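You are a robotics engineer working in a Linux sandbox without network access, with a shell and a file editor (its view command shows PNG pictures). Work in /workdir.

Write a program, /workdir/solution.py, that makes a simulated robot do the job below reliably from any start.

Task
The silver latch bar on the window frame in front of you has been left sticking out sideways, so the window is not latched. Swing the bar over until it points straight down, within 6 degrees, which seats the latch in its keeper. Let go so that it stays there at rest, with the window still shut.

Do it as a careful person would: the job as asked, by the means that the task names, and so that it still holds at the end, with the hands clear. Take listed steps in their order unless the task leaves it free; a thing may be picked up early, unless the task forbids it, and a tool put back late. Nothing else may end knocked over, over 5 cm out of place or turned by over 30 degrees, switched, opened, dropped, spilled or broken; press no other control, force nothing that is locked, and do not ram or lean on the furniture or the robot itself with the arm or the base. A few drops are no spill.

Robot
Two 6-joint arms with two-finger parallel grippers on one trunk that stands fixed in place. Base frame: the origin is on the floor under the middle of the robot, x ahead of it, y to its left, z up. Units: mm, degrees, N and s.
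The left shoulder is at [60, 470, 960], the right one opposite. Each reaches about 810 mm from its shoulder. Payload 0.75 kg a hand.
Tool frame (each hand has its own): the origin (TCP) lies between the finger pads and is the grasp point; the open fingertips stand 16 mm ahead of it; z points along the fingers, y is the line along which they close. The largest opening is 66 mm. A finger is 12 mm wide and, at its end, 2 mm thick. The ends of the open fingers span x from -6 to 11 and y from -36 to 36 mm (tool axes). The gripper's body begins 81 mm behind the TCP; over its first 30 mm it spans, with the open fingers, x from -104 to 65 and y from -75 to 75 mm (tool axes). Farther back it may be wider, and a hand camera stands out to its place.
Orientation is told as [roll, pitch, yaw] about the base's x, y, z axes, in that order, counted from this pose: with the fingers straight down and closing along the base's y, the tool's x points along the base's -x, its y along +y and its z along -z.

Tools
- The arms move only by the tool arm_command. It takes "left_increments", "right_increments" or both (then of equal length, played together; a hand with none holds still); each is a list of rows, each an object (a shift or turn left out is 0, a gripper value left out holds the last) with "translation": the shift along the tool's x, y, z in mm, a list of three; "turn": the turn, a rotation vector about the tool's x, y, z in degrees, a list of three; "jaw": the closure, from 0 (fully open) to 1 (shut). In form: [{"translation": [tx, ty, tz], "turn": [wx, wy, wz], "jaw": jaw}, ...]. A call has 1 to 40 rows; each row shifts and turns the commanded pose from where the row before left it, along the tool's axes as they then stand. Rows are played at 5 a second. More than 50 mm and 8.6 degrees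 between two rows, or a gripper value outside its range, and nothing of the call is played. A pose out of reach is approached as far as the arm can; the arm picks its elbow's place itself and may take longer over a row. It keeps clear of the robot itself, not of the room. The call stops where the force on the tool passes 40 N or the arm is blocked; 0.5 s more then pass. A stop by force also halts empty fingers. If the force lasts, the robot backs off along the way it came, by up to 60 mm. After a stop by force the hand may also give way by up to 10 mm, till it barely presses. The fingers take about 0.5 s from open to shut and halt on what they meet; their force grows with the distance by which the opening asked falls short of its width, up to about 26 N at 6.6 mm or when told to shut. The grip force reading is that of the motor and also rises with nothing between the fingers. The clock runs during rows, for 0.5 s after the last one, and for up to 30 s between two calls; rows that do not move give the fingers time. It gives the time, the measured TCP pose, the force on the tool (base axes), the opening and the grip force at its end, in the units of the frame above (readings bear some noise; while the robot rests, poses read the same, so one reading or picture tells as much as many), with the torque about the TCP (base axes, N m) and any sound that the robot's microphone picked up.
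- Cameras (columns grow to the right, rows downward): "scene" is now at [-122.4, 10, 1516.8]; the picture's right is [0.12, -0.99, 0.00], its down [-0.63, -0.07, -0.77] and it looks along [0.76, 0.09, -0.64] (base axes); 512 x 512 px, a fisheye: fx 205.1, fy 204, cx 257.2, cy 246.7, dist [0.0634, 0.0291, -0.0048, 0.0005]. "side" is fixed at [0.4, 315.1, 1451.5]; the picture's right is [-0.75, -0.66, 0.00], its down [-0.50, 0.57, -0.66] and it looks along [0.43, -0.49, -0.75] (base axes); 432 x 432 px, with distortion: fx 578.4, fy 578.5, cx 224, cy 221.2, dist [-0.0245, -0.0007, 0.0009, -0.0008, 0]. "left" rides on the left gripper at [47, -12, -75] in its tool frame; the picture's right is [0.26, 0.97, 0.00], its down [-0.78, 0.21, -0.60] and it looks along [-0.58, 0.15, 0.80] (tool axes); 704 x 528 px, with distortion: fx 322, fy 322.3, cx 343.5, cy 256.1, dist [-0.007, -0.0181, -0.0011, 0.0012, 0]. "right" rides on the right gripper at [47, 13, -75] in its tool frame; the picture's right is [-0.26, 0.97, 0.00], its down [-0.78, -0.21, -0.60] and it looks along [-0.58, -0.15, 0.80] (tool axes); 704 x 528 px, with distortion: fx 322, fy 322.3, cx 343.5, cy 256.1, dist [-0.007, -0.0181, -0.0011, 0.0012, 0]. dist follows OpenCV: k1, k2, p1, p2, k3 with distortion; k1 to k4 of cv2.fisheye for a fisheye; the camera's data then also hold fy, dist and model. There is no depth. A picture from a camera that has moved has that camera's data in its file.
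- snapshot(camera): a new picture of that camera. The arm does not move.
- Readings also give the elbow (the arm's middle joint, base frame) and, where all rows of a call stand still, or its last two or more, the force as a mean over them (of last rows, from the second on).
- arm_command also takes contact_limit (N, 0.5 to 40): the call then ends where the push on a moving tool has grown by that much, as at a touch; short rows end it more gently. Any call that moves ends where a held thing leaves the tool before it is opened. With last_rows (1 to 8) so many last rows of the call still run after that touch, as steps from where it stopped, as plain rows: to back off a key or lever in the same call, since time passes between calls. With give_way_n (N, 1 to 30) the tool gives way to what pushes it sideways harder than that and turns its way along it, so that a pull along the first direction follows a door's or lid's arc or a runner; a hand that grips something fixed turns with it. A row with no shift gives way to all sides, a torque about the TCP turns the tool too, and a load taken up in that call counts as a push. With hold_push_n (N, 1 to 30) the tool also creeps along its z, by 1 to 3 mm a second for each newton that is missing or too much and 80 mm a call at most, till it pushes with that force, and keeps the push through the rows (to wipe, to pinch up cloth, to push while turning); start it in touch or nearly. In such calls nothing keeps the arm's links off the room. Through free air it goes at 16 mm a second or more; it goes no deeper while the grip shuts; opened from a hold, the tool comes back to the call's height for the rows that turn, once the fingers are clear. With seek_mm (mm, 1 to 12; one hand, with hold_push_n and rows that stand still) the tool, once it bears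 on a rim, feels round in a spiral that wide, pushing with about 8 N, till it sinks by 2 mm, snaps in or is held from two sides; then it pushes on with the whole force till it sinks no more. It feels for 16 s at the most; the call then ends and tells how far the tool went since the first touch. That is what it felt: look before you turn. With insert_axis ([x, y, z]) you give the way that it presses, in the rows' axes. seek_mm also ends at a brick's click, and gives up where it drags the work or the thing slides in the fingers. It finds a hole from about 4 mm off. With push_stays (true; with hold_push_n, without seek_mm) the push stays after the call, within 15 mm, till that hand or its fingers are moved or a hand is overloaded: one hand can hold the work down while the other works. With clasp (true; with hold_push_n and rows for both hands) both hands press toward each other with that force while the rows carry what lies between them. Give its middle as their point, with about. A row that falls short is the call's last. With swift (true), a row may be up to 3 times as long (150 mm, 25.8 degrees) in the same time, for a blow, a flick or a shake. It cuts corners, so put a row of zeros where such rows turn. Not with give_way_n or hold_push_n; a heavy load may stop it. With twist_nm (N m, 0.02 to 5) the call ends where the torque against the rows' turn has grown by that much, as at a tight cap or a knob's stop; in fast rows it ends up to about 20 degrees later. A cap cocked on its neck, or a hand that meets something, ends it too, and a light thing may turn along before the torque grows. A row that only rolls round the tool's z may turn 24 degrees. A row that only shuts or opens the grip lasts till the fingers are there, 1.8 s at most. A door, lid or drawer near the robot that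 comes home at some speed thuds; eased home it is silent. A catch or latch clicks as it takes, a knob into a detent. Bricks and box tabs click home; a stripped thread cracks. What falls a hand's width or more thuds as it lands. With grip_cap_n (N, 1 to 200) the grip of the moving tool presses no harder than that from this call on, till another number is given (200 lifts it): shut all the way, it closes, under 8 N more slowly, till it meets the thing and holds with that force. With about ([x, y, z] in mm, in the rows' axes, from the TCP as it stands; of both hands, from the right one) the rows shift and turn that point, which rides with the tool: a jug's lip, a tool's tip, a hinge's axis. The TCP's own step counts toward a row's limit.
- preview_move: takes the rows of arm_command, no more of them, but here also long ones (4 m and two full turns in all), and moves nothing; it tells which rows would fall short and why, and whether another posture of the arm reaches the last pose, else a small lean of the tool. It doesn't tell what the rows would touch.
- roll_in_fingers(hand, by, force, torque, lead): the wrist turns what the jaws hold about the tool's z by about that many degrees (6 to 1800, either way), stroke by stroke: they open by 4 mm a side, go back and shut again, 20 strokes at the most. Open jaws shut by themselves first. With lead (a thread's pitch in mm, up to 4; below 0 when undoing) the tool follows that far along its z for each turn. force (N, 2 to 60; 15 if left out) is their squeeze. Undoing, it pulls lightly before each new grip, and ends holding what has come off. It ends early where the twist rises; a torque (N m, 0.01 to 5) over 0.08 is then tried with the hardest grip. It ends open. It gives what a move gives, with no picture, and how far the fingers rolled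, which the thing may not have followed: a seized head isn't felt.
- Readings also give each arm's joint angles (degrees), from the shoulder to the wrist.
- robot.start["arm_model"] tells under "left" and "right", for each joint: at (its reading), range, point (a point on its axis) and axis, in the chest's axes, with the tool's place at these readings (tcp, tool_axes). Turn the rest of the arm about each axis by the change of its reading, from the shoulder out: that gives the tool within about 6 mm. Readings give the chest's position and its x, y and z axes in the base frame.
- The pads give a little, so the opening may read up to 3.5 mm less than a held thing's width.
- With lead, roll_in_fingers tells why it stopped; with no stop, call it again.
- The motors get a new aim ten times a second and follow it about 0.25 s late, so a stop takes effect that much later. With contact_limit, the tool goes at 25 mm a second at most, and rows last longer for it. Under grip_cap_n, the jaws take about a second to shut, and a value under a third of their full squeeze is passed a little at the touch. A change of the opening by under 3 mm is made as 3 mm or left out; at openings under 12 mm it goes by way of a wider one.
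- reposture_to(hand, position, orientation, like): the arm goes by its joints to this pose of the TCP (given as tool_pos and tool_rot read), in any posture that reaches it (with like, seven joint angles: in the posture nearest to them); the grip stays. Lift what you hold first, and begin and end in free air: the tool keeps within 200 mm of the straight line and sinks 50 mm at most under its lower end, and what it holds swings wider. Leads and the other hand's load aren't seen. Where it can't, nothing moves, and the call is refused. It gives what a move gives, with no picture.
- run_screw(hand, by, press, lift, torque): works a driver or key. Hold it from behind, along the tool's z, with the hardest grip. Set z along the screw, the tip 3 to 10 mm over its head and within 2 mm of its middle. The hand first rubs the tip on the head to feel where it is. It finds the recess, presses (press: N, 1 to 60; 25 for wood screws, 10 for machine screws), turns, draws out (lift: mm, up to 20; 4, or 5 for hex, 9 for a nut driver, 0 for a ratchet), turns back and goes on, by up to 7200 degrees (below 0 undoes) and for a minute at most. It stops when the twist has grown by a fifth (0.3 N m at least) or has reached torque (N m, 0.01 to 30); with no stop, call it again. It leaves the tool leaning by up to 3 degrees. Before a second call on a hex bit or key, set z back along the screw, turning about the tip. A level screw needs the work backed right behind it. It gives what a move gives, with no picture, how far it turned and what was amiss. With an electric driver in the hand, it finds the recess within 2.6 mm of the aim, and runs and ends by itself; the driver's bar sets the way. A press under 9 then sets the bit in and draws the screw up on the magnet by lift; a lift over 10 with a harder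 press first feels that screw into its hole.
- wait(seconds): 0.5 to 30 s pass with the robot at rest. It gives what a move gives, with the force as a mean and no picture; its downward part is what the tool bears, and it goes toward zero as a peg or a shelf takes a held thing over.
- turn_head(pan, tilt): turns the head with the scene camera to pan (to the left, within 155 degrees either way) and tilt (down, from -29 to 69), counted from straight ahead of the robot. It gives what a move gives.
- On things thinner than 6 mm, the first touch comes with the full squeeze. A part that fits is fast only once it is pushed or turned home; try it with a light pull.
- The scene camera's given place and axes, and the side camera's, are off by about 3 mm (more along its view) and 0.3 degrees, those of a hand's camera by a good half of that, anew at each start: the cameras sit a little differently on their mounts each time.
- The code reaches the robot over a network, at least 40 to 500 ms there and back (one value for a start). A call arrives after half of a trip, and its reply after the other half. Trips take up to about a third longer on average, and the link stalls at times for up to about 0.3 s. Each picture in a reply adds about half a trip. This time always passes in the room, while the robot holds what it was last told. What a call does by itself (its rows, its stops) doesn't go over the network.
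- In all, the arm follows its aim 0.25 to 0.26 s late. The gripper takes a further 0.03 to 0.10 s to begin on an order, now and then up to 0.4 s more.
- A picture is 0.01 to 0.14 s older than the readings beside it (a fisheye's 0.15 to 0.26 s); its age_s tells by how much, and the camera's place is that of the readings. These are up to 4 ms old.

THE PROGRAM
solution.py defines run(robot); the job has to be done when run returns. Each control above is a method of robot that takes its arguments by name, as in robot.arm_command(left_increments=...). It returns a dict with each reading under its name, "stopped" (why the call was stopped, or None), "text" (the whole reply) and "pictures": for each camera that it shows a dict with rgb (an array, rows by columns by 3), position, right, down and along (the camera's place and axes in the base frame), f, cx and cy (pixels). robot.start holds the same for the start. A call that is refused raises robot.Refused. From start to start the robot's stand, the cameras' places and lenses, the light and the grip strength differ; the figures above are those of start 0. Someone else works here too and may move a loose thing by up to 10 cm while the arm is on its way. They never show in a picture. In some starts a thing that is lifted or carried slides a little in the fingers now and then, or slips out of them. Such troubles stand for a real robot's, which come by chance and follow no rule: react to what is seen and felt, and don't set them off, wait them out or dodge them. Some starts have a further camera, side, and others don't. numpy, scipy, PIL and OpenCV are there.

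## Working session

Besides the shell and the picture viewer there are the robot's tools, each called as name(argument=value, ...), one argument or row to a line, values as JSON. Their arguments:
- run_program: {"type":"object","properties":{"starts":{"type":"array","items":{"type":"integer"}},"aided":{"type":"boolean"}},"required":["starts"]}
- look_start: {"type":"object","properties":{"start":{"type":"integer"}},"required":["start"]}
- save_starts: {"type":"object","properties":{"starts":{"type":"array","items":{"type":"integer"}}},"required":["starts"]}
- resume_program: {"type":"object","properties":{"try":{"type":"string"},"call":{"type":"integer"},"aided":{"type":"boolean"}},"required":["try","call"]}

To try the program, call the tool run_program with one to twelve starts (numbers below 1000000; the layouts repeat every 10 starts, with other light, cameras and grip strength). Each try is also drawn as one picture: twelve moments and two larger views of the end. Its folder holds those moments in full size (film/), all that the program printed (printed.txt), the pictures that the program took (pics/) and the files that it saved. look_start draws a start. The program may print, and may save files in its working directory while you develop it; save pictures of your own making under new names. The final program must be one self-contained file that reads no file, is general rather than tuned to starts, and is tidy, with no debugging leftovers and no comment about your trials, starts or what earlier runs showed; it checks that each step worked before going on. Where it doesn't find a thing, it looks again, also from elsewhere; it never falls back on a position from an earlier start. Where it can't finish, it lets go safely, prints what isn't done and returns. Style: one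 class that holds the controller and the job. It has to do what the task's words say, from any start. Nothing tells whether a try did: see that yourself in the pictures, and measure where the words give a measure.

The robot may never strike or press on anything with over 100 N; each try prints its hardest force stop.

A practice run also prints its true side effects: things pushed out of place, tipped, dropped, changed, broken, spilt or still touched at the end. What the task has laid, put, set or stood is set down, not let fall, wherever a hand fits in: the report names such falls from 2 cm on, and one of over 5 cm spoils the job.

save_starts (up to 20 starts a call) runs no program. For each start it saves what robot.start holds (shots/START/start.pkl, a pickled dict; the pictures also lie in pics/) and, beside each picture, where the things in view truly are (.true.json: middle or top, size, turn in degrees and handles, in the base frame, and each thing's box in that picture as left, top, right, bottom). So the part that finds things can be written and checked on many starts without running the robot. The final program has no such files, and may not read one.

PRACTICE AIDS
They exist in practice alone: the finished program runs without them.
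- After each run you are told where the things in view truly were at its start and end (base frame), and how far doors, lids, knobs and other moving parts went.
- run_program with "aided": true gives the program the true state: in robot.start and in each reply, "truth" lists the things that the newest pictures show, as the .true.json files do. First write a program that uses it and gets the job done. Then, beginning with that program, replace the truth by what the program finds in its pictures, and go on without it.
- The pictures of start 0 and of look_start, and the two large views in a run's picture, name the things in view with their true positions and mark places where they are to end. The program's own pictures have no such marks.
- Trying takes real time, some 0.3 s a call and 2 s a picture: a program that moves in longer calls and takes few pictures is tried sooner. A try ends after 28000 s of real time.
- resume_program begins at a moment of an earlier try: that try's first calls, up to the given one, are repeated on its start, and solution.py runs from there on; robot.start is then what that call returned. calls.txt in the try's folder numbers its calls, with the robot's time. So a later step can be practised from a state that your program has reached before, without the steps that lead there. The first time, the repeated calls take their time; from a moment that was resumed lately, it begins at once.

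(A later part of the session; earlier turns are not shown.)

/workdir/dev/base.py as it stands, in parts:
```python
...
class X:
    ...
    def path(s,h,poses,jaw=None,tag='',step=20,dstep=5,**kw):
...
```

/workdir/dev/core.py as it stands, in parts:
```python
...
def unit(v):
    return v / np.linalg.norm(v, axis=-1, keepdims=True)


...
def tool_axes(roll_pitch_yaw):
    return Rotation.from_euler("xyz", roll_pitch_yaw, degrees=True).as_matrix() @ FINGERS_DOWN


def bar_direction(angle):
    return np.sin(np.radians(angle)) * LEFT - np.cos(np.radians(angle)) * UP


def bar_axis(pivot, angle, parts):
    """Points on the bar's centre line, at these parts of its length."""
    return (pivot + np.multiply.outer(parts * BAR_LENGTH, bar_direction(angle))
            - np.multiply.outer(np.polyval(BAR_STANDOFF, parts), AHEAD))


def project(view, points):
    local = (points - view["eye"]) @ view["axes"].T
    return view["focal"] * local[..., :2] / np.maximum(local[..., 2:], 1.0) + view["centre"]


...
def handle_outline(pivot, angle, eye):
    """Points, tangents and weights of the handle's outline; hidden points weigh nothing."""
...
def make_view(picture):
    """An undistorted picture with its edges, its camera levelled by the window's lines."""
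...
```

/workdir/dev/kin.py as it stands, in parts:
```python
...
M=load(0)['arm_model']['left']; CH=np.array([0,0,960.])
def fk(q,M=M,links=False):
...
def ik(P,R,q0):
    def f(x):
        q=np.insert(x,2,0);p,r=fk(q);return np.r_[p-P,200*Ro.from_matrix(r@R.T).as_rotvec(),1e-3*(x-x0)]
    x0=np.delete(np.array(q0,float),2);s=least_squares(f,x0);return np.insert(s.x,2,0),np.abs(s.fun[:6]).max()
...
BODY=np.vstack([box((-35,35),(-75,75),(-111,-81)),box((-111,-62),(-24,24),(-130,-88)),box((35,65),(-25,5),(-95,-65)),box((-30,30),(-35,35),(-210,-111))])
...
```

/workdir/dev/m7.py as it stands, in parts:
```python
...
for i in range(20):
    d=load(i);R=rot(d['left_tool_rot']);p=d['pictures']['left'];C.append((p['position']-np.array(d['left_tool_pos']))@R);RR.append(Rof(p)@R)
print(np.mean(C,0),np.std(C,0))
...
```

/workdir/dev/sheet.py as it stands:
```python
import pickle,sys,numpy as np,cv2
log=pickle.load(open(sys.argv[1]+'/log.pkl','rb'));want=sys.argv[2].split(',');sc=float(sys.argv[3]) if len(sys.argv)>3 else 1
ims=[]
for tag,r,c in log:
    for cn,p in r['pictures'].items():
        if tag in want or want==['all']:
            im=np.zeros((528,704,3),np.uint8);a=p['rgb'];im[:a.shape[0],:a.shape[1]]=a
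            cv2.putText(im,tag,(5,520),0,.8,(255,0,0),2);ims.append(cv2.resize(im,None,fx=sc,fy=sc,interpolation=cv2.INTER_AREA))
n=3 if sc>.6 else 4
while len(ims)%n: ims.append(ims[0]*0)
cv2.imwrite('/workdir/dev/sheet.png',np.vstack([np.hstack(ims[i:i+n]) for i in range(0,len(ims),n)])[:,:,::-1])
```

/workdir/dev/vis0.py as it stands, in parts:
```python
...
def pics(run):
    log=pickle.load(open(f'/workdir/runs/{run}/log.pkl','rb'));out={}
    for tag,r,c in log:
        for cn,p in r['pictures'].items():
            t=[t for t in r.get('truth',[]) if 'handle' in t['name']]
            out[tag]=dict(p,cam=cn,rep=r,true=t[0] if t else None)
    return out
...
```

```bash
cd /workdir; for s in 0 1 2; do echo "=== $s"; cat runs/004_start$s/printed.txt | cut -c1-230; done; ls runs/004_start0
```

```text
=== 0
7 sight 130 0.8 [417.2 -69.7 765.9] [ 0.4 -0.7 -3.7]
9 sight 75 0.55 [425.7 -71.6 762.4] [ 0.5 -0.7 -1.2]
11 sight 38 0.6 [417.  -67.7 766.3] [ 0.1 -0.8 -3.8]
11 tips [2.2 1.  0. ]
13 near 22 [ 0.3 -0.4  1.9] | F [-5.0, 8.8, 6.7] 12 gap 7.1 q [ 29 122  16] T [90.0]
14 near 12 [ 0.2  0.5 -0.7] | F [-6.1, 9.5, 6.7] 13 gap 7.1 q [ 31 126  16] T [90.0]
15 push 81.0 80.6 107.3 0.8 6.0 0.0 | F [-10.0, 14.6, 17.1] 25 gap 8.5 q [ 36 136  18] T [80.6]
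16 push 71.6 70.3 108.1 0.77 5.7 2.2 | F [-9.3, 17.7, 16.7] 26 gap 8.8 q [ 40 140  21] T [70.3]
18 push 61.3 60.8 108.8 0.81 4.7 4.7 | F [-10.8, 21.6, 16.4] 29 gap 8.8 q [ 44 144  23] T [60.5]
19 push 51.8 52.4 108.6 1.1 4.1 7.6 | F [-10.4, 23.1, 17.6] 31 gap 8.8 q [ 47 147  26] T [51.8]
20 push 43.4 44.1 108.8 1.1 5.0 10.4 | F [-10.1, 24.8, 15.3] 31 gap 8.8 q [ 50 150  26] T [43.2]
22 push 35.1 36.9 106.5 0.82 6.3 13.3 | F [-11.9, 28.6, 15.2] 35 gap 8.5 q [ 52 151  27] T [35.6]
23 push 27.9 30.2 106.1 0.92 9.7 15.0 | F [-9.9, 29.7, 13.2] 34 gap 9.2 q [ 54 152  28] T [28.7]
24 push 21.2 22.6 103.7 1.1 13.4 15.0 | F [-9.7, 30.4, 12.6] 34 gap 8.8 q [ 56 154  29] T [21.0]
26 push 13.6 14.7 100.6 0.88 15.3 15.0 | F [-10.7, 32.1, 11.3] 36 gap 8.8 q [ 58 154  29] T [12.8]
27 push 7.4 7.6 98.7 1.0 16.5 13.8 | F [-10.7, 32.8, 9.8] 36 gap 9.2 q [ 59 155  30] T [5.3]
28 push 3.6 3.4 98.6 1.3 16.6 11.7 | F [-11.5, 33.4, 9.6] 37 gap 9.2 q [ 60 155  30] T [1.2]
  !! 30 ['heard: thud', 'stopped in row 2 (left hand): the force on the tool passed its limit at 40 N (the readings are from after the stop); the commanded pose is now the measured one']
30 push -0.56 1.3 98.4 2.2 16.5 9.5 | F [1.4, -1.6, -0.1] 2 gap 12.9 q [ 61 156  30] T [-0.0]
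  !! 31 ['stopped in row 2 (left hand): the held thing left the tool; the commanded pose is now the measured one']
39 measure left 0.84 [419.5 -92.1 753.5] 2.2
41 measure right 0.84 [419.8 -59.1 745.7] -1.3
Latched: the bar stands 0.4 degrees from straight down.
=== 1
7 sight 130 0.42 [377.5 -63.6 758.7] [ 2.8 -1.2  2.2]
9 sight 130 0.45 [376.5 -62.3 757.4] [ 2.4 -1.6  2.3]
11 sight 75 0.67 [385.2 -66.8 760. ] [ 3.7 -0.1  2.1]
13 sight 38 0.57 [389.8 -82.8 757.6] [3.7 0.5 1.2]
13 tips [-3.8  2.2  0. ]
  !! 15 ['left hand out of reach, approached as far as the arm can: row 3 (row 3: joint 6 at its end (1 is at the shoulder); short by 8.0 mm and 1.0 degrees)']
15 near 22 [-1.6 11.6  9.8] | F [-7.6, 11.0, 6.5] 15 gap 7.8 q [ 28 129  24] T [90.0]
16 near 12 [5.2 0.5 6. ] | F [-8.5, 14.3, 9.8] 19 gap 7.5 q [ 32 131  23] T [88.2]
  !! 17 ['left hand out of reach, approached as far as the arm can: row 2 (row 2: joint 6 at its end (1 is at the shoulder); short by 7.0 mm and 1.0 degrees)']
17 near 8 [6.3 1.7 8. ] | F [-6.9, 15.4, 12.4] 21 gap 7.2 q [ 32 132  23] T [88.2]
18 near 7 [7.3 0.1 7.8] | F [-6.0, 20.2, 18.1] 28 gap 6.6 q [ 32 132  23] T [88.1]
  !! 19 ['left hand out of reach, approached as far as the arm can: row 1 (row 1: joint 6 at its end (1 is at the shoulder); short by 7.0 mm and 1.0 degrees)']
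Not done: the left hand cannot reach [321.  23. 763.]
=== 2
7 sight 130 0.6 [365.2 -88.8 763.2] [-1.1  0.2  2.3]
9 sight 75 0.67 [366.4 -87.1 762.8] [-0.8  0.4  2.7]
11 sight 38 0.74 [366.4 -87.3 762.7] [-0.5  0.6  2.7]
11 tips [-1.5 -0.5  0. ]
13 near 22 [ 1.3 -0.4 -0.4] | F [-6.2, 9.2, 7.3] 13 gap 7.3 q [ 28 131  17] T [90.0]
  !! 14 ['left hand out of reach, approached as far as the arm can: row 2 (row 2: joint 6 at its end (1 is at the shoulder); short by 6.0 mm and 1.0 degrees)']
14 near 12 [0.7 2.7 3.8] | F [-6.2, 9.9, 7.2] 14 gap 7.3 q [ 29 132  17] T [90.0]
  !! 15 ['left hand out of reach, approached as far as the arm can: row 7 (row 7: joint 6 at its end (1 is at the shoulder); short by 6.0 mm and 1.0 degrees)']
15 push 81.0 88.0 107.2 1.2 6.0 0.0 | F [-12.3, 17.2, 17.8] 28 gap 7.3 q [ 33 135  18] T [83.7]
16 push 79.0 83.7 107.5 1.2 10.7 2.1 | F [-8.2, 12.5, 17.6] 23 gap 6.9 q [ 34 136  18] T [79.4]
18 push 74.7 78.1 108.3 0.98 14.0 4.3 | F [-7.4, 11.5, 18.5] 23 gap 6.9 q [ 36 138  19] T [73.5]
19 push 69.1 71.2 108.7 1.1 16.8 7.0 | F [-5.7, 14.5, 18.1] 24 gap 7.3 q [ 39 140  20] T [66.4]
20 push 62.2 64.1 108.8 0.68 18.9 9.8 | F [-7.1, 18.8, 16.8] 26 gap 6.9 q [ 42 142  21] T [59.0]
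22 push 55.1 57.4 108.4 0.74 21.4 12.7 | F [-7.2, 23.3, 17.9] 30 gap 7.3 q [ 44 144  23] T [51.6]
23 push 48.4 49.8 97.4 -3.9 25.1 15.0 | F [-5.4, 15.5, 12.3] 21 gap 7.6 q [ 47 146  25] T [43.8]
24 push 40.8 43.9 96.4 -4.2 28.0 12.2 | F [-9.1, 28.0, 16.9] 34 gap 7.9 q [ 49 148  27] T [37.1]
26 push 34.9 37.7 95.5 -4.3 28.0 8.9 | F [-9.5, 28.8, 16.8] 35 gap 8.2 q [ 51 149  29] T [30.4]
27 push 28.7 30.8 95.2 -4.7 28.0 5.2 | F [-10.1, 32.3, 15.3] 37 gap 8.2 q [ 53 150  30] T [23.3]
28 push 21.8 22.5 94.2 -5.0 28.0 1.3 | F [-10.2, 32.1, 12.9] 36 gap 8.2 q [ 56 151  31] T [14.5]
30 push 13.5 10.6 92.9 -5.3 28.0 -3.1 | F [-11.0, 33.4, 10.8] 37 gap 8.6 q [ 58 151  32] T [2.1]
  !! 31 ['heard: thud', 'stopped in row 3 (left hand): the force on the tool passed its limit at 48 N (the readings are from after the stop); the commanded pose is now the measured one']
31 push 5.3 7.8 94.5 -5.0 24.6 -8.1 | F [-0.5, 3.7, 0.2] 4 gap 8.6 q [ 59 152  33] T [-0.0]
40 measure left 0.68 [381.4 -96.3 742.3] 2.2
42 measure right 0.69 [362.6 -71.5 766.1] 0.02
Latched: the bar stands 1.1 degrees from straight down.
calls.txt
film
film.png
log.pkl
pics
printed.txt
solution.py
```

View /workdir/start0/pics/000_scene.png

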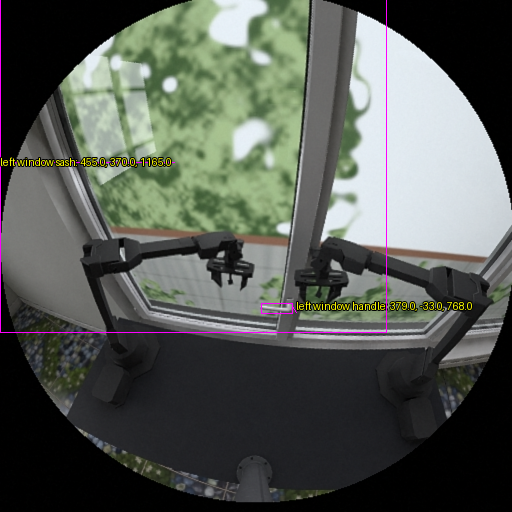

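```bash
cd /workdir/dev; cat vis1.py | head -80; python3 sheet.py ../runs/004_start1 all 0.6; cat ../runs/004_start1/calls.txt | cut -c1-200 | head -30
```

```text
from vis0 import *
from scipy.ndimage import map_coordinates
SH=dict(L=122.,x0=-44.,x1=-44.,x2=-40.,r0=9.,r1=8.,r2=7.3,rn=9.5,xb=-8.,ry=14.,rz=33.)
def unit(v): return v/np.linalg.norm(v,axis=-1,keepdims=True)
def quad(s,a,b,c): return a*2*(s-.5)*(s-1)-b*4*s*(s-1)+c*2*s*(s-.5)
def tube(C,A,rad,eye):
    v=eye-C;v=v-(v*A).sum(1,keepdims=True)*A;d=np.linalg.norm(v,axis=1,keepdims=True);v=v/d;s=np.cross(A,v);k=np.minimum(rad[:,None]/d,.99)
    return np.vstack([C+rad[:,None]*(k*v+g*np.sqrt(1-k*k)*s) for g in(1,-1)]),np.vstack([A,A])
def outline(pv,th,eye,S=SH):
    X=np.array([1.,0,0]);u=np.array([0,np.sin(np.radians(th)),-np.cos(np.radians(th))]);t=np.cross(X,u)
    def cl(s): return pv+np.outer(s*S['L'],u)+np.outer(quad(s,S['x0'],S['x1'],S['x2']),X)
    s=np.linspace(.1,.97,16);C=cl(s);A=unit(cl(s+.01)-C)
    P1,T1=tube(C,A,quad(s,S['r0'],S['r1'],S['r2']),eye)
    a=np.linspace(0,2*np.pi,16,endpoint=False);n=np.cross(t,A[-1]);E=cl(np.array([1.]))
    o=np.outer(np.cos(a),n)+np.outer(np.sin(a),t);P2=E+S['r2']*o;T2=np.cross(A[-1],o)
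    v=unit(eye-P2);k2=((v@A[-1])>0)!=((v*o).sum(1)>0)
    k2&=np.abs((v*o).sum(1))>.15*np.sqrt(1-(v@A[-1])**2)
    xs=np.linspace(S['xb']-3,-40,8);P3,T3=tube(pv+np.outer(xs,X),np.tile(X,(8,1)),np.full(8,S['rn']),eye)
    o=np.outer(np.cos(a),u)+np.outer(np.sin(a),t);P4=pv+S['xb']*X+S['rn']*o;T4=np.cross(X,o);k4=(unit(eye-P4)*o).sum(1)>.15
    P=np.vstack([P1,P2,P3,P4]);T=np.vstack([T1,T2,T3,T4]);part=np.repeat([0,1,2,3],[32,16,16,16])
    vis=np.r_[np.ones(32,bool),k2,np.ones(16,bool),k4]
    B=cl(np.linspace(0,1,25));v=unit(eye-P);d=B[None]-P[:,None];al=(d*v[:,None]).sum(2)
    hid=((np.linalg.norm(d-al[...,None]*v[:,None],axis=2)<S['r0']+.5)&(al>-5)).any(1)&(part>=2)
    return P,T,part,vis&~hid
def maps(p):
    f=cv2.GaussianBlur(p['rgb'].astype(np.float32),(0,0),1.0)
    gx=cv2.Sobel(f,-1,1,0,scale=1/8);gy=cv2.Sobel(f,-1,0,1,scale=1/8)
    xx,yy,xy=(gx*gx).mean(2),(gy*gy).mean(2),(gx*gy).mean(2)
    c=max(2.,6*np.median(xx+yy))
    p['A']=(xx-yy)/(xx+yy+c);p['B']=2*xy/(xx+yy+c);p['xx'],p['yy'],p['xy']=xx,yy,xy;p['c']=c
    return p
def templ(p,P,T):
    uv=project(p,P);d=unit(project(p,P+T)-uv);return uv,np.c_[d[:,1],-d[:,0]]
def sweep(p,uv,n,w,h):
    H,W=p['A'].shape;pad=2*h+1
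    if p.get('pad')!=pad: p['pad']=pad;p['Ap']=np.pad(p['A'],pad);p['Bp']=np.pad(p['B'],pad)
    out=np.zeros((2*h+1,2*h+1),np.float32)
    for (x,y),(a,b),k in zip(np.round(uv).astype(int),n,w):
        if -h<=x<W+h and -h<=y<H+h:
            sl=np.s_[y+pad-h:y+pad+h+1,x+pad-h:x+pad+h+1];out+=np.float32(k*(a*a-b*b))*p['Ap'][sl]+np.float32(k*2*a*b)*p['Bp'][sl]
    return out
def wts(part):
    w=np.array([.45,.2,.25,.1])[part]/np.maximum(np.bincount(part,minlength=4),[1,5,6,4])[part];return w/w.sum()
def local(p,pv,th,reach=25,S=SH):
    eye=np.array(p['position']);D=np.linalg.norm(pv-eye);best=(-9,)
    mid=pv+[-42,60*np.sin(np.radians(th)),-60*np.cos(np.radians(th))];v=unit(mid-eye);D=np.linalg.norm(mid-eye)
    a=unit(np.cross(v,[.3,.5,.8]));b=np.cross(v,a);st=max(1.2,D/p['f']*1.5)
    P,T,part,k=outline(pv,th,eye,S);P,T,w=P[k],T[k],wts(part[k]);uv,n=templ(p,P,T)
    g=np.arange(-reach,reach+.1,st);gd=np.arange(-reach,reach+.1,4*st)
    sh=np.array(np.meshgrid(g,g,gd)).reshape(3,-1).T@np.array([a,b,v])
    uv=project(p,(P[None]+sh[:,None]).reshape(-1,3)).reshape(len(sh),-1,2).astype(np.float32)
    sc=np.concatenate([cv2.remap(p['A'],u,None,1)@(w*(n[:,0]**2-n[:,1]**2))+cv2.remap(p['B'],u,None,1)@(w*2*n[:,0]*n[:,1]) for u in np.array_split(uv,len(uv)//30000+1)])
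    return pv+sh[sc.argmax()],sc.max()
def edges(p,uv,n,h):
    s=np.arange(-h,h+.01,.25);q=(uv[:,None]+s[None,:,None]*n[:,None]).astype(np.float32)
    xx,yy,xy=[cv2.remap(p[k],q,None,cv2.INTER_CUBIC) for k in('xx','yy','xy')]
    e=np.sqrt(np.maximum((xx-yy)*(n[:,:1]**2-n[:,1:]**2)+4*xy*n[:,:1]*n[:,1:],0))
    pk=np.zeros_like(e);pk[:,1:-1]=np.where((e[:,1:-1]>=e[:,2:])&(e[:,1:-1]>e[:,:-2]),e[:,1:-1],0)
    k=(np.sqrt(pk)*np.exp(-.5*(s/(.8*h))**2)).argmax(1);m=pk[np.arange(len(k)),k]
    return uv+s[k][:,None]*n,m/np.sqrt(m*m+4*p['c'])
def refine(p,pv,th,S=SH,free=False):
    eye=np.array(p['position']);x=np.r_[pv,th];x0=x.copy()
    for h in (4,3,2):
        P,T,part,k=outline(x[:3],x[3],eye,S);uv,n=templ(p,P[k],T[k]);tg,w=edges(p,uv,n,h)
        f=lambda x:np.r_[w*((project(p,outline(x[:3],x[3],eye,S)[0][k])-tg)*n).sum(1),(x-x0)/[30,30,30,30 if free else .01]]
        x=least_squares(f,x,loss='cauchy',f_scale=.7).x
    return x[:3],x[3],(k,tg,n,w)
def draw(p,pv,th,S=SH,sc=2,half=130):
    P,T,part,k=outline(pv,th,np.array(p['position']),S);uv=project(p,P[k]);c=uv.mean(0);half=max(np.abs(uv-c).max()*1.2,30);sc=200/half
    im=cv2.warpAffine(p['rgb'],np.array([[sc,0,200-sc*c[0]],[0,sc,200-sc*c[1]]]),(400,400),flags=cv2.INTER_CUBIC)
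    for q in (uv-c)*sc+200: cv2.circle(im,(int(q[0]*16),int(q[1]*16)),20,(255,0,0),-1,cv2.LINE_AA,4)
    return im
def sheet(ims,n=5,name='z.png'):
    ims=list(ims)
    while len(ims)%n: ims.append(ims[0]*0)
    cv2.imwrite(name,np.vstack([np.hstack(ims[i:i+n]) for i in range(0,len(ims),n)])[:,:,::-1])
if __name__=='__main__':
    V=[]
    for run in ('003_start0','003_start1','003_start2'):
        for tag,p in pics(run).items():
1 3.1 s arm_command
2 6.5 s arm_command
3 6.8 s snapshot
4 10.0 s snapshot
5 15.1 s reposture_to
6 17.3 s arm_command
7 17.5 s snapshot
8 18.9 s arm_command
9 19.2 s snapshot
10 21.3 s arm_command
11 21.6 s snapshot
12 23.2 s arm_command
13 23.5 s snapshot
14 25.6 s arm_command
15 27.0 s arm_command
16 28.5 s arm_command
17 29.7 s arm_command
18 31.0 s arm_command
19 31.9 s arm_command
```

View /workdir/dev/sheet.png

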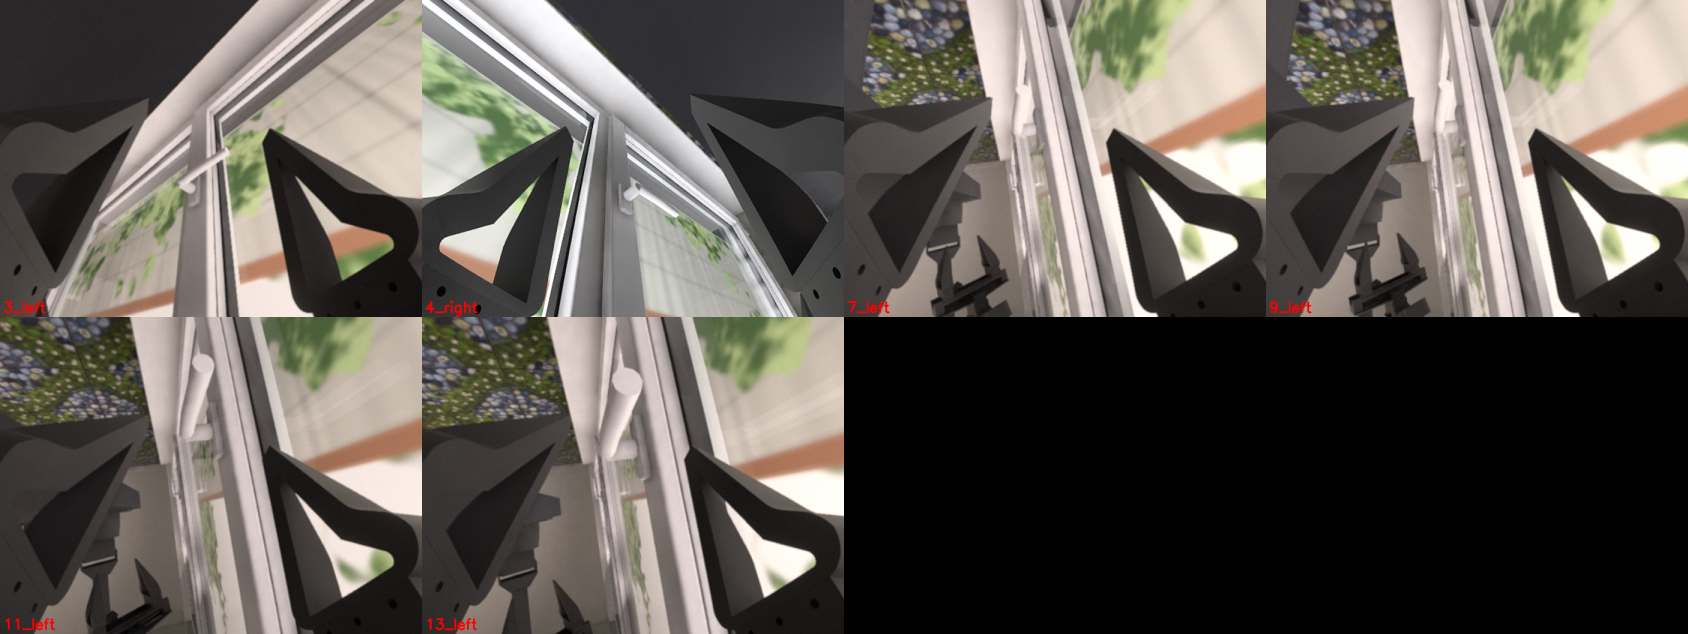

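```bash
cd /workdir/dev; cat > off.py <<'E'
import pickle,sys,numpy as np,cv2
from core import *
def load(run):
    log=pickle.load(open(f'/workdir/runs/{run}/log.pkl','rb'));out=[];rd=None
    for tag,r,c in log:
        if 'left_tool_pos' in r: rd=r
        for cn,p in r['pictures'].items():
            t=[t for t in r.get('truth',[]) if 'handle' in t['name']]
            out.append(dict(p,tag=tag,cam=cn,rd=rd,true=t[0] if t else None))
    return out
def draw(v,pv,th,txt='',n=400):
    P,T,w=handle_outline(np.array(pv,float),th,v['eye']);uv=project(v,P[w>0]);c=(uv.max(0)+uv.min(0))/2;half=max(np.abs(uv-c).max()*1.3,30);sc=n/2/half
    im=cv2.warpAffine(v['rgb'],np.array([[sc,0,n/2-sc*c[0]],[0,sc,n/2-sc*c[1]]]),(n,n),flags=cv2.INTER_CUBIC)
    for q in (uv-c)*sc+n/2: cv2.circle(im,(int(q[0]*16),int(q[1]*16)),20,(255,0,0),-1,cv2.LINE_AA,4)
    cv2.putText(im,txt,(3,14),0,.5,(0,0,255),2)
    return im
def sheet(ims,n=5,name='/workdir/dev/z.png'):
    ims=list(ims)
    while len(ims)%n: ims.append(ims[0]*0)
    cv2.imwrite(name,np.vstack([np.hstack(ims[i:i+n]) for i in range(0,len(ims),n)])[:,:,::-1])
E
cat > t2.py <<'E'
from off import *
E={'004_start0':{'7':[417.2,-69.7,765.9],'9':[425.7,-71.6,762.4],'11':[417.,-67.7,766.3]},'004_start1':{'7':[377.5,-63.6,758.7],'9':[376.5,-62.3,757.4],'11':[385.2,-66.8,760.],'13':[389.8,-82.8,757.6]},'004_start2':{'7':[365.2,-88.8,763.2],'9':[366.4,-87.1,762.8],'11':[366.4,-87.3,762.7]}}
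ims=[]
for run in E:
    for p in load(run):
        k=p['tag'].split('_')[0]
        if k in E[run]:
            v=make_view(p);ims.append(draw(v,E[run][k],90,run+' '+k));print(run,k,p['position'],p['rd']['left_joint angles'])
sheet(ims)
E
python3 t2.py
```

```text
004_start0 7 [334.1 226.3 893. ] [38.3, 11.4, 0.0, 128.3, 96.5, 22.5, -145.0]
004_start0 9 [346.9 191.7 861.6] [42.2, 20.5, 0.0, 121.7, 107.5, 18.3, -153.5]
004_start0 11 [354.7 164.  829.3] [44.2, 28.6, 0.0, 115.9, 113.5, 19.2, -159.8]
004_start1 7 [305.9 279.9 894.9] [33.7, 3.8, 0.0, 138.3, 86.6, 24.7, -142.9]
004_start1 9 [304.1 280.3 903.2] [33.7, 2.4, 0.0, 137.5, 78.7, 25.1, -133.7]
004_start1 11 [305.6 194.5 862.3] [45.1, 16.5, 0.0, 129.4, 114.4, 22.7, -161.9]
004_start1 13 [316.3 166.6 828.2] [47.3, 25.4, 0.0, 124.1, 128.1, 24.2, -174.7]
004_start2 7 [299.4 222.9 886.9] [44.9, 9.0, 0.0, 133.5, 105.7, 16.3, -155.2]
004_start2 9 [296.2 171.8 857.5] [50.7, 18.7, 0.0, 126.3, 119.4, 16.3, -164.7]
004_start2 11 [295.1 147.5 831.2] [53.3, 25.2, 0.0, 122.4, 131.6, 16.6, -175.3]
```

View /workdir/dev/z.png

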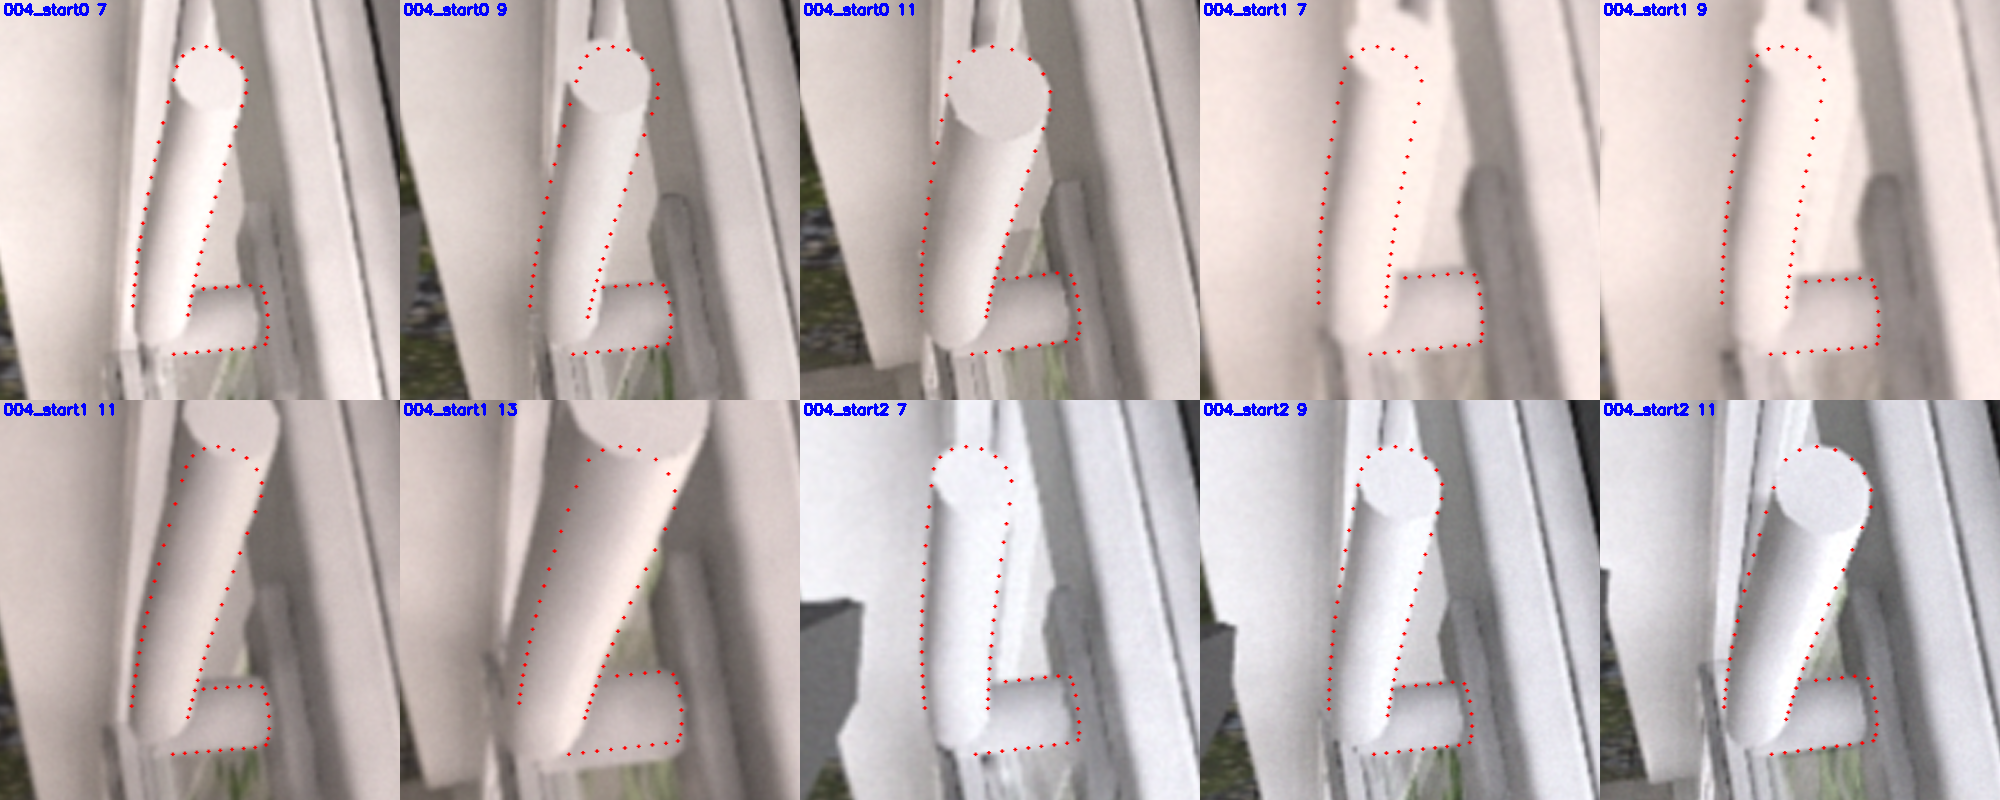

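```bash
cd /workdir/dev; cat > k2.py <<'E'
from kin import *
import core as C
def ax(th,lean,tilt):
    f=np.sin(np.radians(tilt))*C.AHEAD+np.cos(np.radians(tilt))*C.bar_direction(-lean)
    c=C.unit(np.cross(f,C.bar_direction(th)));return np.c_[np.cross(c,f),c,f]
def clear(P,R,q,pv):
    _,_,pts=fk(q,links=True);B=P+BODY@R.T
    glass=pv[0]+40-B[:,0].max()
    st=np.hypot(np.maximum(pv[0]-B[:,0],0),np.maximum(B[:,1]-pv[1]-28,0)).min()
    pl=np.hypot(np.maximum(B[:,0]-180,0),np.maximum(np.abs(B[:,2]-823)-10,0)).min()
    F=np.linspace(pts[3],pts[5],20);fa=np.hypot(np.maximum(F[:,0]-180,0),np.maximum(np.abs(F[:,2]-823)-10,0)).min()-30
    return 'glass %.0f stile %.0f plate %.0f fore %.0f low %.0f'%(glass,st,pl,fa,B[:,2].min())
if __name__=='__main__':
  print(M['range'])
  print('lookout',ik(np.array([190,190,960.]),C.tool_axes([0,0,-60]),[60,0,0,100,0,70,0])[0].round())
  for pv in ((363,-74,768),(363,-24,768),(413,-74,768)):
    pv=np.array(pv,float)
    for tilt,l0,l1 in ((15,45,58),(15,55,58),(15,60,60)):
      print(pv,tilt,l0,l1);q=[50,25,0,130,-50,-20,0]
      R=ax(90,l0,tilt);out=-C.unit(R[:,2]*[0,1,1]);seat=np.array([5,0,27.])
      for nm,off in (('far',out*110-R[:,1]*90),('mid',out*75),('near',out*38)):
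        P=C.bar_axis(pv,90,103/122)-R@seat+off;qq,e=ik(P,R,q);print('  ',nm,P.round(),qq.round(),round(e,1),clear(P,R,qq,pv))
      for th in (90,45,0):
        R=ax(th,np.interp(th,(0,90),(l1,l0)),tilt);P=C.bar_axis(pv,th,103/122)-R@seat;q,e=ik(P,R,q);print('  ',th,P.round(),q.round(),round(e,1),clear(P,R,q,pv))
E
python3 k2.py
```

```text
[[-175.0, 175.0], [-104.0, 70.0], [0.0, 0.0], [2.0, 178.0], [-175.0, 175.0], [-105.0, 126.0], [-175.0, 175.0]]
lookout [ 65.  -6.   0. 116.   0.  70.   5.]
[363. -74. 768.] 15 45 58
   far [228. 122. 836.] [ 61.  11.   0. 144. -16. -22. -20.] 0.0 glass 117 stile 219 plate 9 fore 109 low 830
   mid [312.  97. 843.] [ 50.  17.   0. 129. -51. -18.   7.] 0.0 glass 33 stile 145 plate 52 fore 137 low 837
   near [312.  71. 817.] [ 53.  24.   0. 125. -40. -19.  -2.] 0.0 glass 33 stile 123 plate 43 fore 114 low 811
   90 [312.  44. 790.] [ 55.  31.   0. 120. -32. -19.  -8.] 0.0 glass 33 stile 104 plate 33 fore 93 low 784
   45 [313.  16. 715.] [ 56.  48.   0. 112. -21. -34.  -5.] 0.0 glass 37 stile 82 plate 36 fore 50 low 699
   0 [314. -54. 683.] [ 61.  60.   0.  96. -18. -35.   8.] 0.0 glass 33 stile 36 plate 50 fore 40 low 661
[363. -74. 768.] 15 55 58
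   far [230. 137. 812.] [ 56.  21.   0. 150. -18. -48. -27.] 0.0 glass 114 stile 246 plate 0 fore 59 low 790
   mid [312. 109. 830.] [ 45.  22.   0. 135. -38. -37. -14.] 0.0 glass 33 stile 180 plate 43 fore 104 low 808
   near [312.  78. 808.] [ 49.  28.   0. 130. -32. -36. -16.] 0.0 glass 33 stile 155 plate 34 fore 87 low 787
   90 [312.  47. 787.] [ 53.  34.   0. 123. -28. -36. -18.] 0.0 glass 33 stile 131 plate 25 fore 73 low 765
   45 [313.  18. 714.] [ 55.  50.   0. 113. -22. -42.  -6.] 0.0 glass 37 stile 94 plate 39 fore 48 low 690
   0 [314. -54. 683.] [ 61.  60.   0.  96. -18. -35.   8.] 0.0 glass 33 stile 36 plate 50 fore 40 low 661
[363. -74. 768.] 15 60 60
   far [232. 144. 797.] [ 53.  29.   0. 151. -20. -61. -33.] 0.0 glass 112 stile 259 plate 0 fore 31 low 769
   mid [311. 114. 822.] [ 43.  26.   0. 137. -37. -46. -21.] 0.0 glass 33 stile 198 plate 36 fore 87 low 794
   near [311.  82. 804.] [ 48.  31.   0. 131. -31. -45. -22.] 0.0 glass 33 stile 171 plate 27 fore 74 low 775
   90 [311.  49. 785.] [ 52.  37.   0. 125. -27. -44. -23.] 0.0 glass 33 stile 145 plate 23 fore 63 low 756
   45 [313.  19. 712.] [ 55.  52.   0. 114. -22. -47.  -6.] 0.0 glass 36 stile 103 plate 43 fore 47 low 684
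   0 [314. -54. 682.] [ 60.  61.   0.  96. -18. -38.   8.] 0.0 glass 33 stile 39 plate 51 fore 39 low 657
[363. -24. 768.] 15 45 58
   far [228. 172. 836.] [ 54.   6.   0. 153. -25. -27. -17.] 0.0 glass 117 stile 219 plate 9 fore 109 low 830
   mid [312. 147. 843.] [ 43.  13.   0. 137. -55. -23.   5.] 0.0 glass 33 stile 145 plate 52 fore 137 low 837
   near [312. 121. 817.] [ 47.  20.   0. 133. -43. -24.  -4.] 0.0 glass 33 stile 123 plate 43 fore 114 low 811
   90 [312.  94. 790.] [ 50.  27.   0. 129. -34. -25. -11.] 0.0 glass 33 stile 104 plate 33 fore 93 low 784
   45 [313.  66. 715.] [ 51.  46.   0. 121. -24. -41.  -7.] 0.0 glass 37 stile 82 plate 36 fore 51 low 699
   0 [314.  -4. 683.] [ 57.  57.   0. 106. -20. -43.   6.] 0.0 glass 33 stile 36 plate 50 fore 44 low 661
[363. -24. 768.] 15 55 58
   far [230. 187. 812.] [ 46.  20.   0. 157. -26. -54. -29.] 0.0 glass 114 stile 246 plate 0 fore 59 low 790
   mid [312. 159. 830.] [ 37.  19.   0. 142. -45. -42. -15.] 0.0 glass 33 stile 180 plate 43 fore 104 low 808
   near [312. 128. 808.] [ 43.  25.   0. 137. -38. -42. -18.] 0.0 glass 33 stile 155 plate 34 fore 88 low 787
   90 [312.  97. 787.] [ 47.  32.   0. 132. -32. -42. -20.] 0.0 glass 33 stile 131 plate 25 fore 73 low 765
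   45 [313.  68. 714.] [ 50.  48.   0. 122. -25. -49.  -8.] 0.0 glass 37 stile 94 plate 39 fore 50 low 690
   0 [314.  -4. 683.] [ 57.  57.   0. 106. -20. -43.   6.] 0.0 glass 33 stile 36 plate 50 fore 44 low 661
[363. -24. 768.] 15 60 60
   far [232. 194. 797.] [ 42.  30.   0. 158. -29. -67. -37.] 0.0 glass 112 stile 259 plate 0 fore 31 low 769
   mid [311. 164. 822.] [ 35.  24.   0. 143. -44. -51. -22.] 0.0 glass 33 stile 198 plate 36 fore 87 low 794
   near [311. 132. 804.] [ 41.  29.   0. 138. -37. -51. -24.] 0.0 glass 33 stile 171 plate 27 fore 74 low 775
   90 [311.  99. 785.] [ 46.  34.   0. 133. -32. -50. -25.] 0.0 glass 33 stile 145 plate 23 fore 63 low 756
   45 [313.  69. 712.] [ 49.  50.   0. 122. -26. -54.  -9.] 0.0 glass 36 stile 103 plate 43 fore 49 low 684
   0 [314.  -4. 682.] [ 57.  58.   0. 106. -20. -46.   6.] 0.0 glass 33 stile 39 plate 51 fore 43 low 657
[413. -74. 768.] 15 45 58
   far [278. 122. 836.] [ 52.  14.   0. 138. -36. -22.  -7.] 0.0 glass 117 stile 219 plate 18 fore 116 low 830
   mid [362.  97. 843.] [ 43.  21.   0. 122. -71. -20.  22.] 0.0 glass 33 stile 145 plate 99 fore 166 low 837
   near [362.  71. 817.] [ 46.  27.   0. 118. -61. -19.  14.] 0.0 glass 33 stile 123 plate 90 fore 147 low 811
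   90 [362.  44. 790.] [ 49.  34.   0. 112. -53. -18.   8.] 0.0 glass 33 stile 104 plate 80 fore 130 low 784
   45 [363.  16. 715.] [ 50.  50.   0. 105. -34. -31.   4.] 0.0 glass 37 stile 82 plate 83 fore 97 low 699
   0 [364. -54. 683.] [ 55.  62.   0.  88. -29. -32.  16.] 0.0 glass 33 stile 36 plate 99 fore 81 low 661
[413. -74. 768.] 15 55 58
   far [280. 137. 812.] [ 46.  23.   0. 143. -31. -44. -22.] 0.0 glass 114 stile 246 plate 7 fore 72 low 790
   mid [362. 109. 830.] [ 39.  25.   0. 127. -51. -35.  -5.] 0.0 glass 33 stile 180 plate 88 fore 139 low 808
   near [362.  78. 808.] [ 43.  31.   0. 122. -45. -34.  -8.] 0.0 glass 33 stile 155 plate 79 fore 126 low 787
   90 [362.  47. 787.] [ 47.  37.   0. 116. -40. -33. -10.] 0.0 glass 33 stile 131 plate 74 fore 115 low 765
   45 [363.  18. 714.] [ 49.  52.   0. 106. -32. -38.   1.] 0.0 glass 37 stile 94 plate 84 fore 94 low 690
   0 [364. -54. 683.] [ 55.  62.   0.  88. -29. -32.  16.] 0.0 glass 33 stile 36 plate 99 fore 81 low 661
[413. -74. 768.] 15 60 60
   far [282. 144. 797.] [ 43.  29.   0. 144. -32. -56. -29.] 0.0 glass 112 stile 259 plate 1 fore 49 low 769
   mid [361. 114. 822.] [ 37.  29.   0. 128. -48. -44. -13.] 0.0 glass 33 stile 198 plate 80 fore 125 low 794
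   near [361.  82. 804.] [ 42.  34.   0. 123. -42. -42. -15.] 0.0 glass 33 stile 171 plate 74 fore 116 low 775
   90 [361.  49. 785.] [ 46.  39.   0. 117. -38. -41. -16.] 0.0 glass 33 stile 145 plate 73 fore 108 low 756
   45 [363.  19. 712.] [ 48.  53.   0. 106. -32. -43.  -1.] 0.0 glass 36 stile 103 plate 86 fore 92 low 684
   0 [364. -54. 682.] [ 55.  63.   0.  89. -28. -35.  15.] 0.0 glass 33 stile 39 plate 100 fore 80 low 657
```

```bash
cd /workdir/dev; cat > k3.py <<'E'
from kin import *
np.set_printoptions(suppress=True,precision=2)
for h in('left','right'):
    m=load(0)['arm_model'][h];print(h,{k:np.array(v) for k,v in m.items()})
    A=np.array(m['tool_axes']);print((np.array(m['point'])-m['tcp'])@A.T)
E
python3 k3.py; cat cam.py; python3 - <<'E'
import sys;sys.path.insert(0,'/workdir/dev')
from off import *
for run in ('003_start0','003_start1','003_start2','004_start0'):
    print(run,[(p['tag'],p['cam'],p['true'] and p['true']['now']) for p in load(run)])
print(load('004_start0')[0]['true'])
E
```

```text
left {'at': array([50.97, 13.83,  0.  , 91.31,  0.01, 75.46, 50.95]), 'range': array([[-175.,  175.],
       [-104.,   70.],
       [   0.,    0.],
       [   2.,  178.],
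       [-175.,  175.],
       [-105.,  126.],
       [-175.,  175.]]), 'point': array([[ 60. , 470. , -48. ],
       [ 60. , 470. ,   0. ],
       [ 60. , 470. ,   0. ],
       [141.6, 369.4, 277.1],
       [263.2, 219.4, 224.8],
       [323.9, 144.4, 198.7],
       [323.2, 145.3,  94. ]]), 'axis': array([[ 0.  ,  0.  , -1.  ],
       [ 0.78,  0.63,  0.  ],
       [ 0.  ,  0.  ,  0.  ],
       [ 0.78,  0.63,  0.  ],
       [-0.61,  0.75,  0.26],
       [ 0.78,  0.63, -0.  ],
       [ 0.01, -0.01,  1.  ]]), 'slides': array([False, False, False, False, False, False, False]), 'tcp': array([322.7, 146. ,  -1. ]), 'tool_axes': array([[-1.  , -0.  ,  0.01],
       [-0.  ,  1.  ,  0.01],
       [-0.01,  0.01, -1.  ]])}
[[ 262.26  323.76   51.14]
 [ 262.54  324.14    3.14]
 [ 262.54  324.14    3.14]
 [ 182.63  225.72 -275.24]
 [  60.8    75.24 -224.86]
 [  -0.02   -0.   -199.72]
 [   0.06    0.06  -95.01]]
right {'at': array([59.73,  9.08,  0.  , 89.85, -0.02, 81.64, 59.61]), 'range': array([[-175.,  175.],
       [-104.,   70.],
       [   0.,    0.],
       [   2.,  178.],
       [-175.,  175.],
       [-105.,  126.],
       [-175.,  175.]]), 'point': array([[  60. , -470. ,  -48.1],
       [  60. , -470. ,    0. ],
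       [  60. , -470. ,    0. ],
       [ 113.5, -378.3,  286.9],
       [ 213.1, -207.7,  255.8],
       [ 262.9, -122.4,  240.3],
       [ 262.4, -123.3,  135.6]]), 'axis': array([[ 0.  ,  0.  ,  1.  ],
       [-0.86,  0.5 ,  0.  ],
       [ 0.  ,  0.  ,  0.  ],
       [-0.86,  0.5 ,  0.  ],
       [ 0.5 ,  0.85, -0.16],
       [-0.86,  0.5 , -0.  ],
       [-0.  , -0.01, -1.  ]]), 'slides': array([False, False, False, False, False, False, False]), 'tcp': array([ 262. , -124.1,   40.6]), 'tool_axes': array([[-1.  , -0.  ,  0.  ],
       [-0.  ,  1.  , -0.01],
       [-0.  , -0.01, -1.  ]])}
[[ 202.15 -344.85   92.48]
 [ 202.33 -345.26   44.38]
 [ 202.33 -345.26   44.38]
 [ 149.79 -256.13 -243.52]
 [  49.83  -85.4  -214.29]
 [  -0.14   -0.04 -199.72]
 [  -0.04   -0.03  -95.01]]
import numpy as np,cv2,pickle,json
def load(i): return pickle.load(open(f'/workdir/shots/{i}/start.pkl','rb'))
def truth(i): return json.load(open(f'/workdir/shots/{i}/pics/000_scene.true.json'))['things'][0]
def Rof(p): return np.array([p['right'],p['down'],p['along']],float)
def project(p,P):
    P=np.atleast_2d(np.asarray(P,float)); q=(P-np.asarray(p['position']))@Rof(p).T
    d=np.asarray(p['dist'],float)
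    if p['model']=='fisheye':
        r=np.hypot(q[:,0],q[:,1])+1e-9; t=np.arctan2(r,q[:,2]); td=t*(1+d[0]*t**2+d[1]*t**4+d[2]*t**6+d[3]*t**8)
        x=q[:,0]/r*td;y=q[:,1]/r*td
    else:
        a=q[:,0]/q[:,2];b=q[:,1]/q[:,2];r2=a*a+b*b;k=1+d[0]*r2+d[1]*r2**2+d[4]*r2**3
        x=a*k+2*d[2]*a*b+d[3]*(r2+2*a*a);y=b*k+d[2]*(r2+2*b*b)+2*d[3]*a*b
    return np.c_[p['f']*x+p['cx'],p['fy']*y+p['cy']]
def ray(p,uv):
    uv=np.atleast_2d(np.asarray(uv,float)); K=np.array([[p['f'],0,p['cx']],[0,p['fy'],p['cy']],[0,0,1]])
    d=np.asarray(p['dist'],float)
    n=(cv2.fisheye.undistortPoints(uv[:,None],K,d) if p['model']=='fisheye' else cv2.undistortPoints(uv[:,None],K,d))[:,0]
    v=np.c_[n,np.ones(len(n))]@Rof(p); return v/np.linalg.norm(v,axis=1)[:,None]
def rect(p,x,ys,zs):
    Y,Z=np.meshgrid(ys,zs); uv=project(p,np.c_[np.full(Y.size,x),Y.ravel(),Z.ravel()]).astype(np.float32)
    return cv2.remap(p['rgb'],uv[:,0].reshape(Y.shape),uv[:,1].reshape(Y.shape),cv2.INTER_CUBIC)
003_start0 [('scene', 'scene', 90.0), ('Llook', 'left', 90.0), ('Rlook', 'right', 90.0), ('150', 'left', 90.0), ('90', 'left', 90.0), ('45', 'left', 90.0), ('0', 'left', 90.0), ('close', 'left', 90.0), ('th60', 'left', 81.7), ('th30', 'left', 68.3), ('end', 'left', 68.3), ('endR', 'right', 68.3), ('open', 'left', 69.2), ('back50', 'left', 69.2), ('back110', 'left', 69.2), ('back150', 'left', 69.2), ('doneR', 'right', 69.2), ('doneS', 'scene', 69.2)]
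003_start1 [('scene', 'scene', 90.0), ('Llook', 'left', 90.0), ('Rlook', 'right', 90.0), ('150', 'left', 90.0), ('90', 'left', 90.0), ('45', 'left', 90.0), ('0', 'left', 90.0), ('close', 'left', 89.9), ('th60', 'left', 65.2), ('th30', 'left', 33.8), ('th0', 'left', 9.4), ('th-30', 'left', -0.0), ('end', 'left', -0.0), ('endR', 'right', -0.0), ('open', 'left', 0.0), ('back50', 'left', 0.0), ('back110', 'left', 0.0), ('back150', 'left', 0.0), ('doneR', 'right', 0.0), ('doneS', 'scene', 0.0)]
003_start2 [('scene', 'scene', 90.0), ('Llook', 'left', 90.0), ('Rlook', 'right', 90.0), ('150', 'left', 90.0), ('90', 'left', 90.0), ('45', 'left', 90.0), ('0', 'left', 90.0), ('close', 'left', 90.0), ('th60', 'left', 69.5), ('th30', 'left', 38.1), ('th0', 'left', 16.3), ('th-30', 'left', 10.0), ('end', 'left', 9.9), ('endR', 'right', 9.9), ('open', 'left', 9.9), ('back50', 'left', 9.9), ('back110', 'left', 9.9), ('back150', 'left', 9.9), ('doneR', 'right', 9.9), ('doneS', 'scene', 9.9)]
004_start0 [('3_left', 'left', 90.0), ('4_right', 'right', 90.0), ('7_left', 'left', 90.0), ('9_left', 'left', 90.0), ('11_left', 'left', 90.0), ('17_left', 'left', 70.2), ('21_left', 'left', 43.2), ('25_left', 'left', 20.8), ('29_left', 'left', 1.1), ('39_left', 'left', -0.0), ('41_right', 'right', -0.0)]
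{'name': 'left window handle', 'centre': [379.0, -33.0, 768.0], 'handles': [[371.0, 6.0, 768.0]], 'moves': 'turns', 'axis': [1.0, 0.0, 0.0], 'pivot': [413.0, -74.0, 768.0], 'now': 90.0, 'shut_open': [0.0, 90.0]}
```

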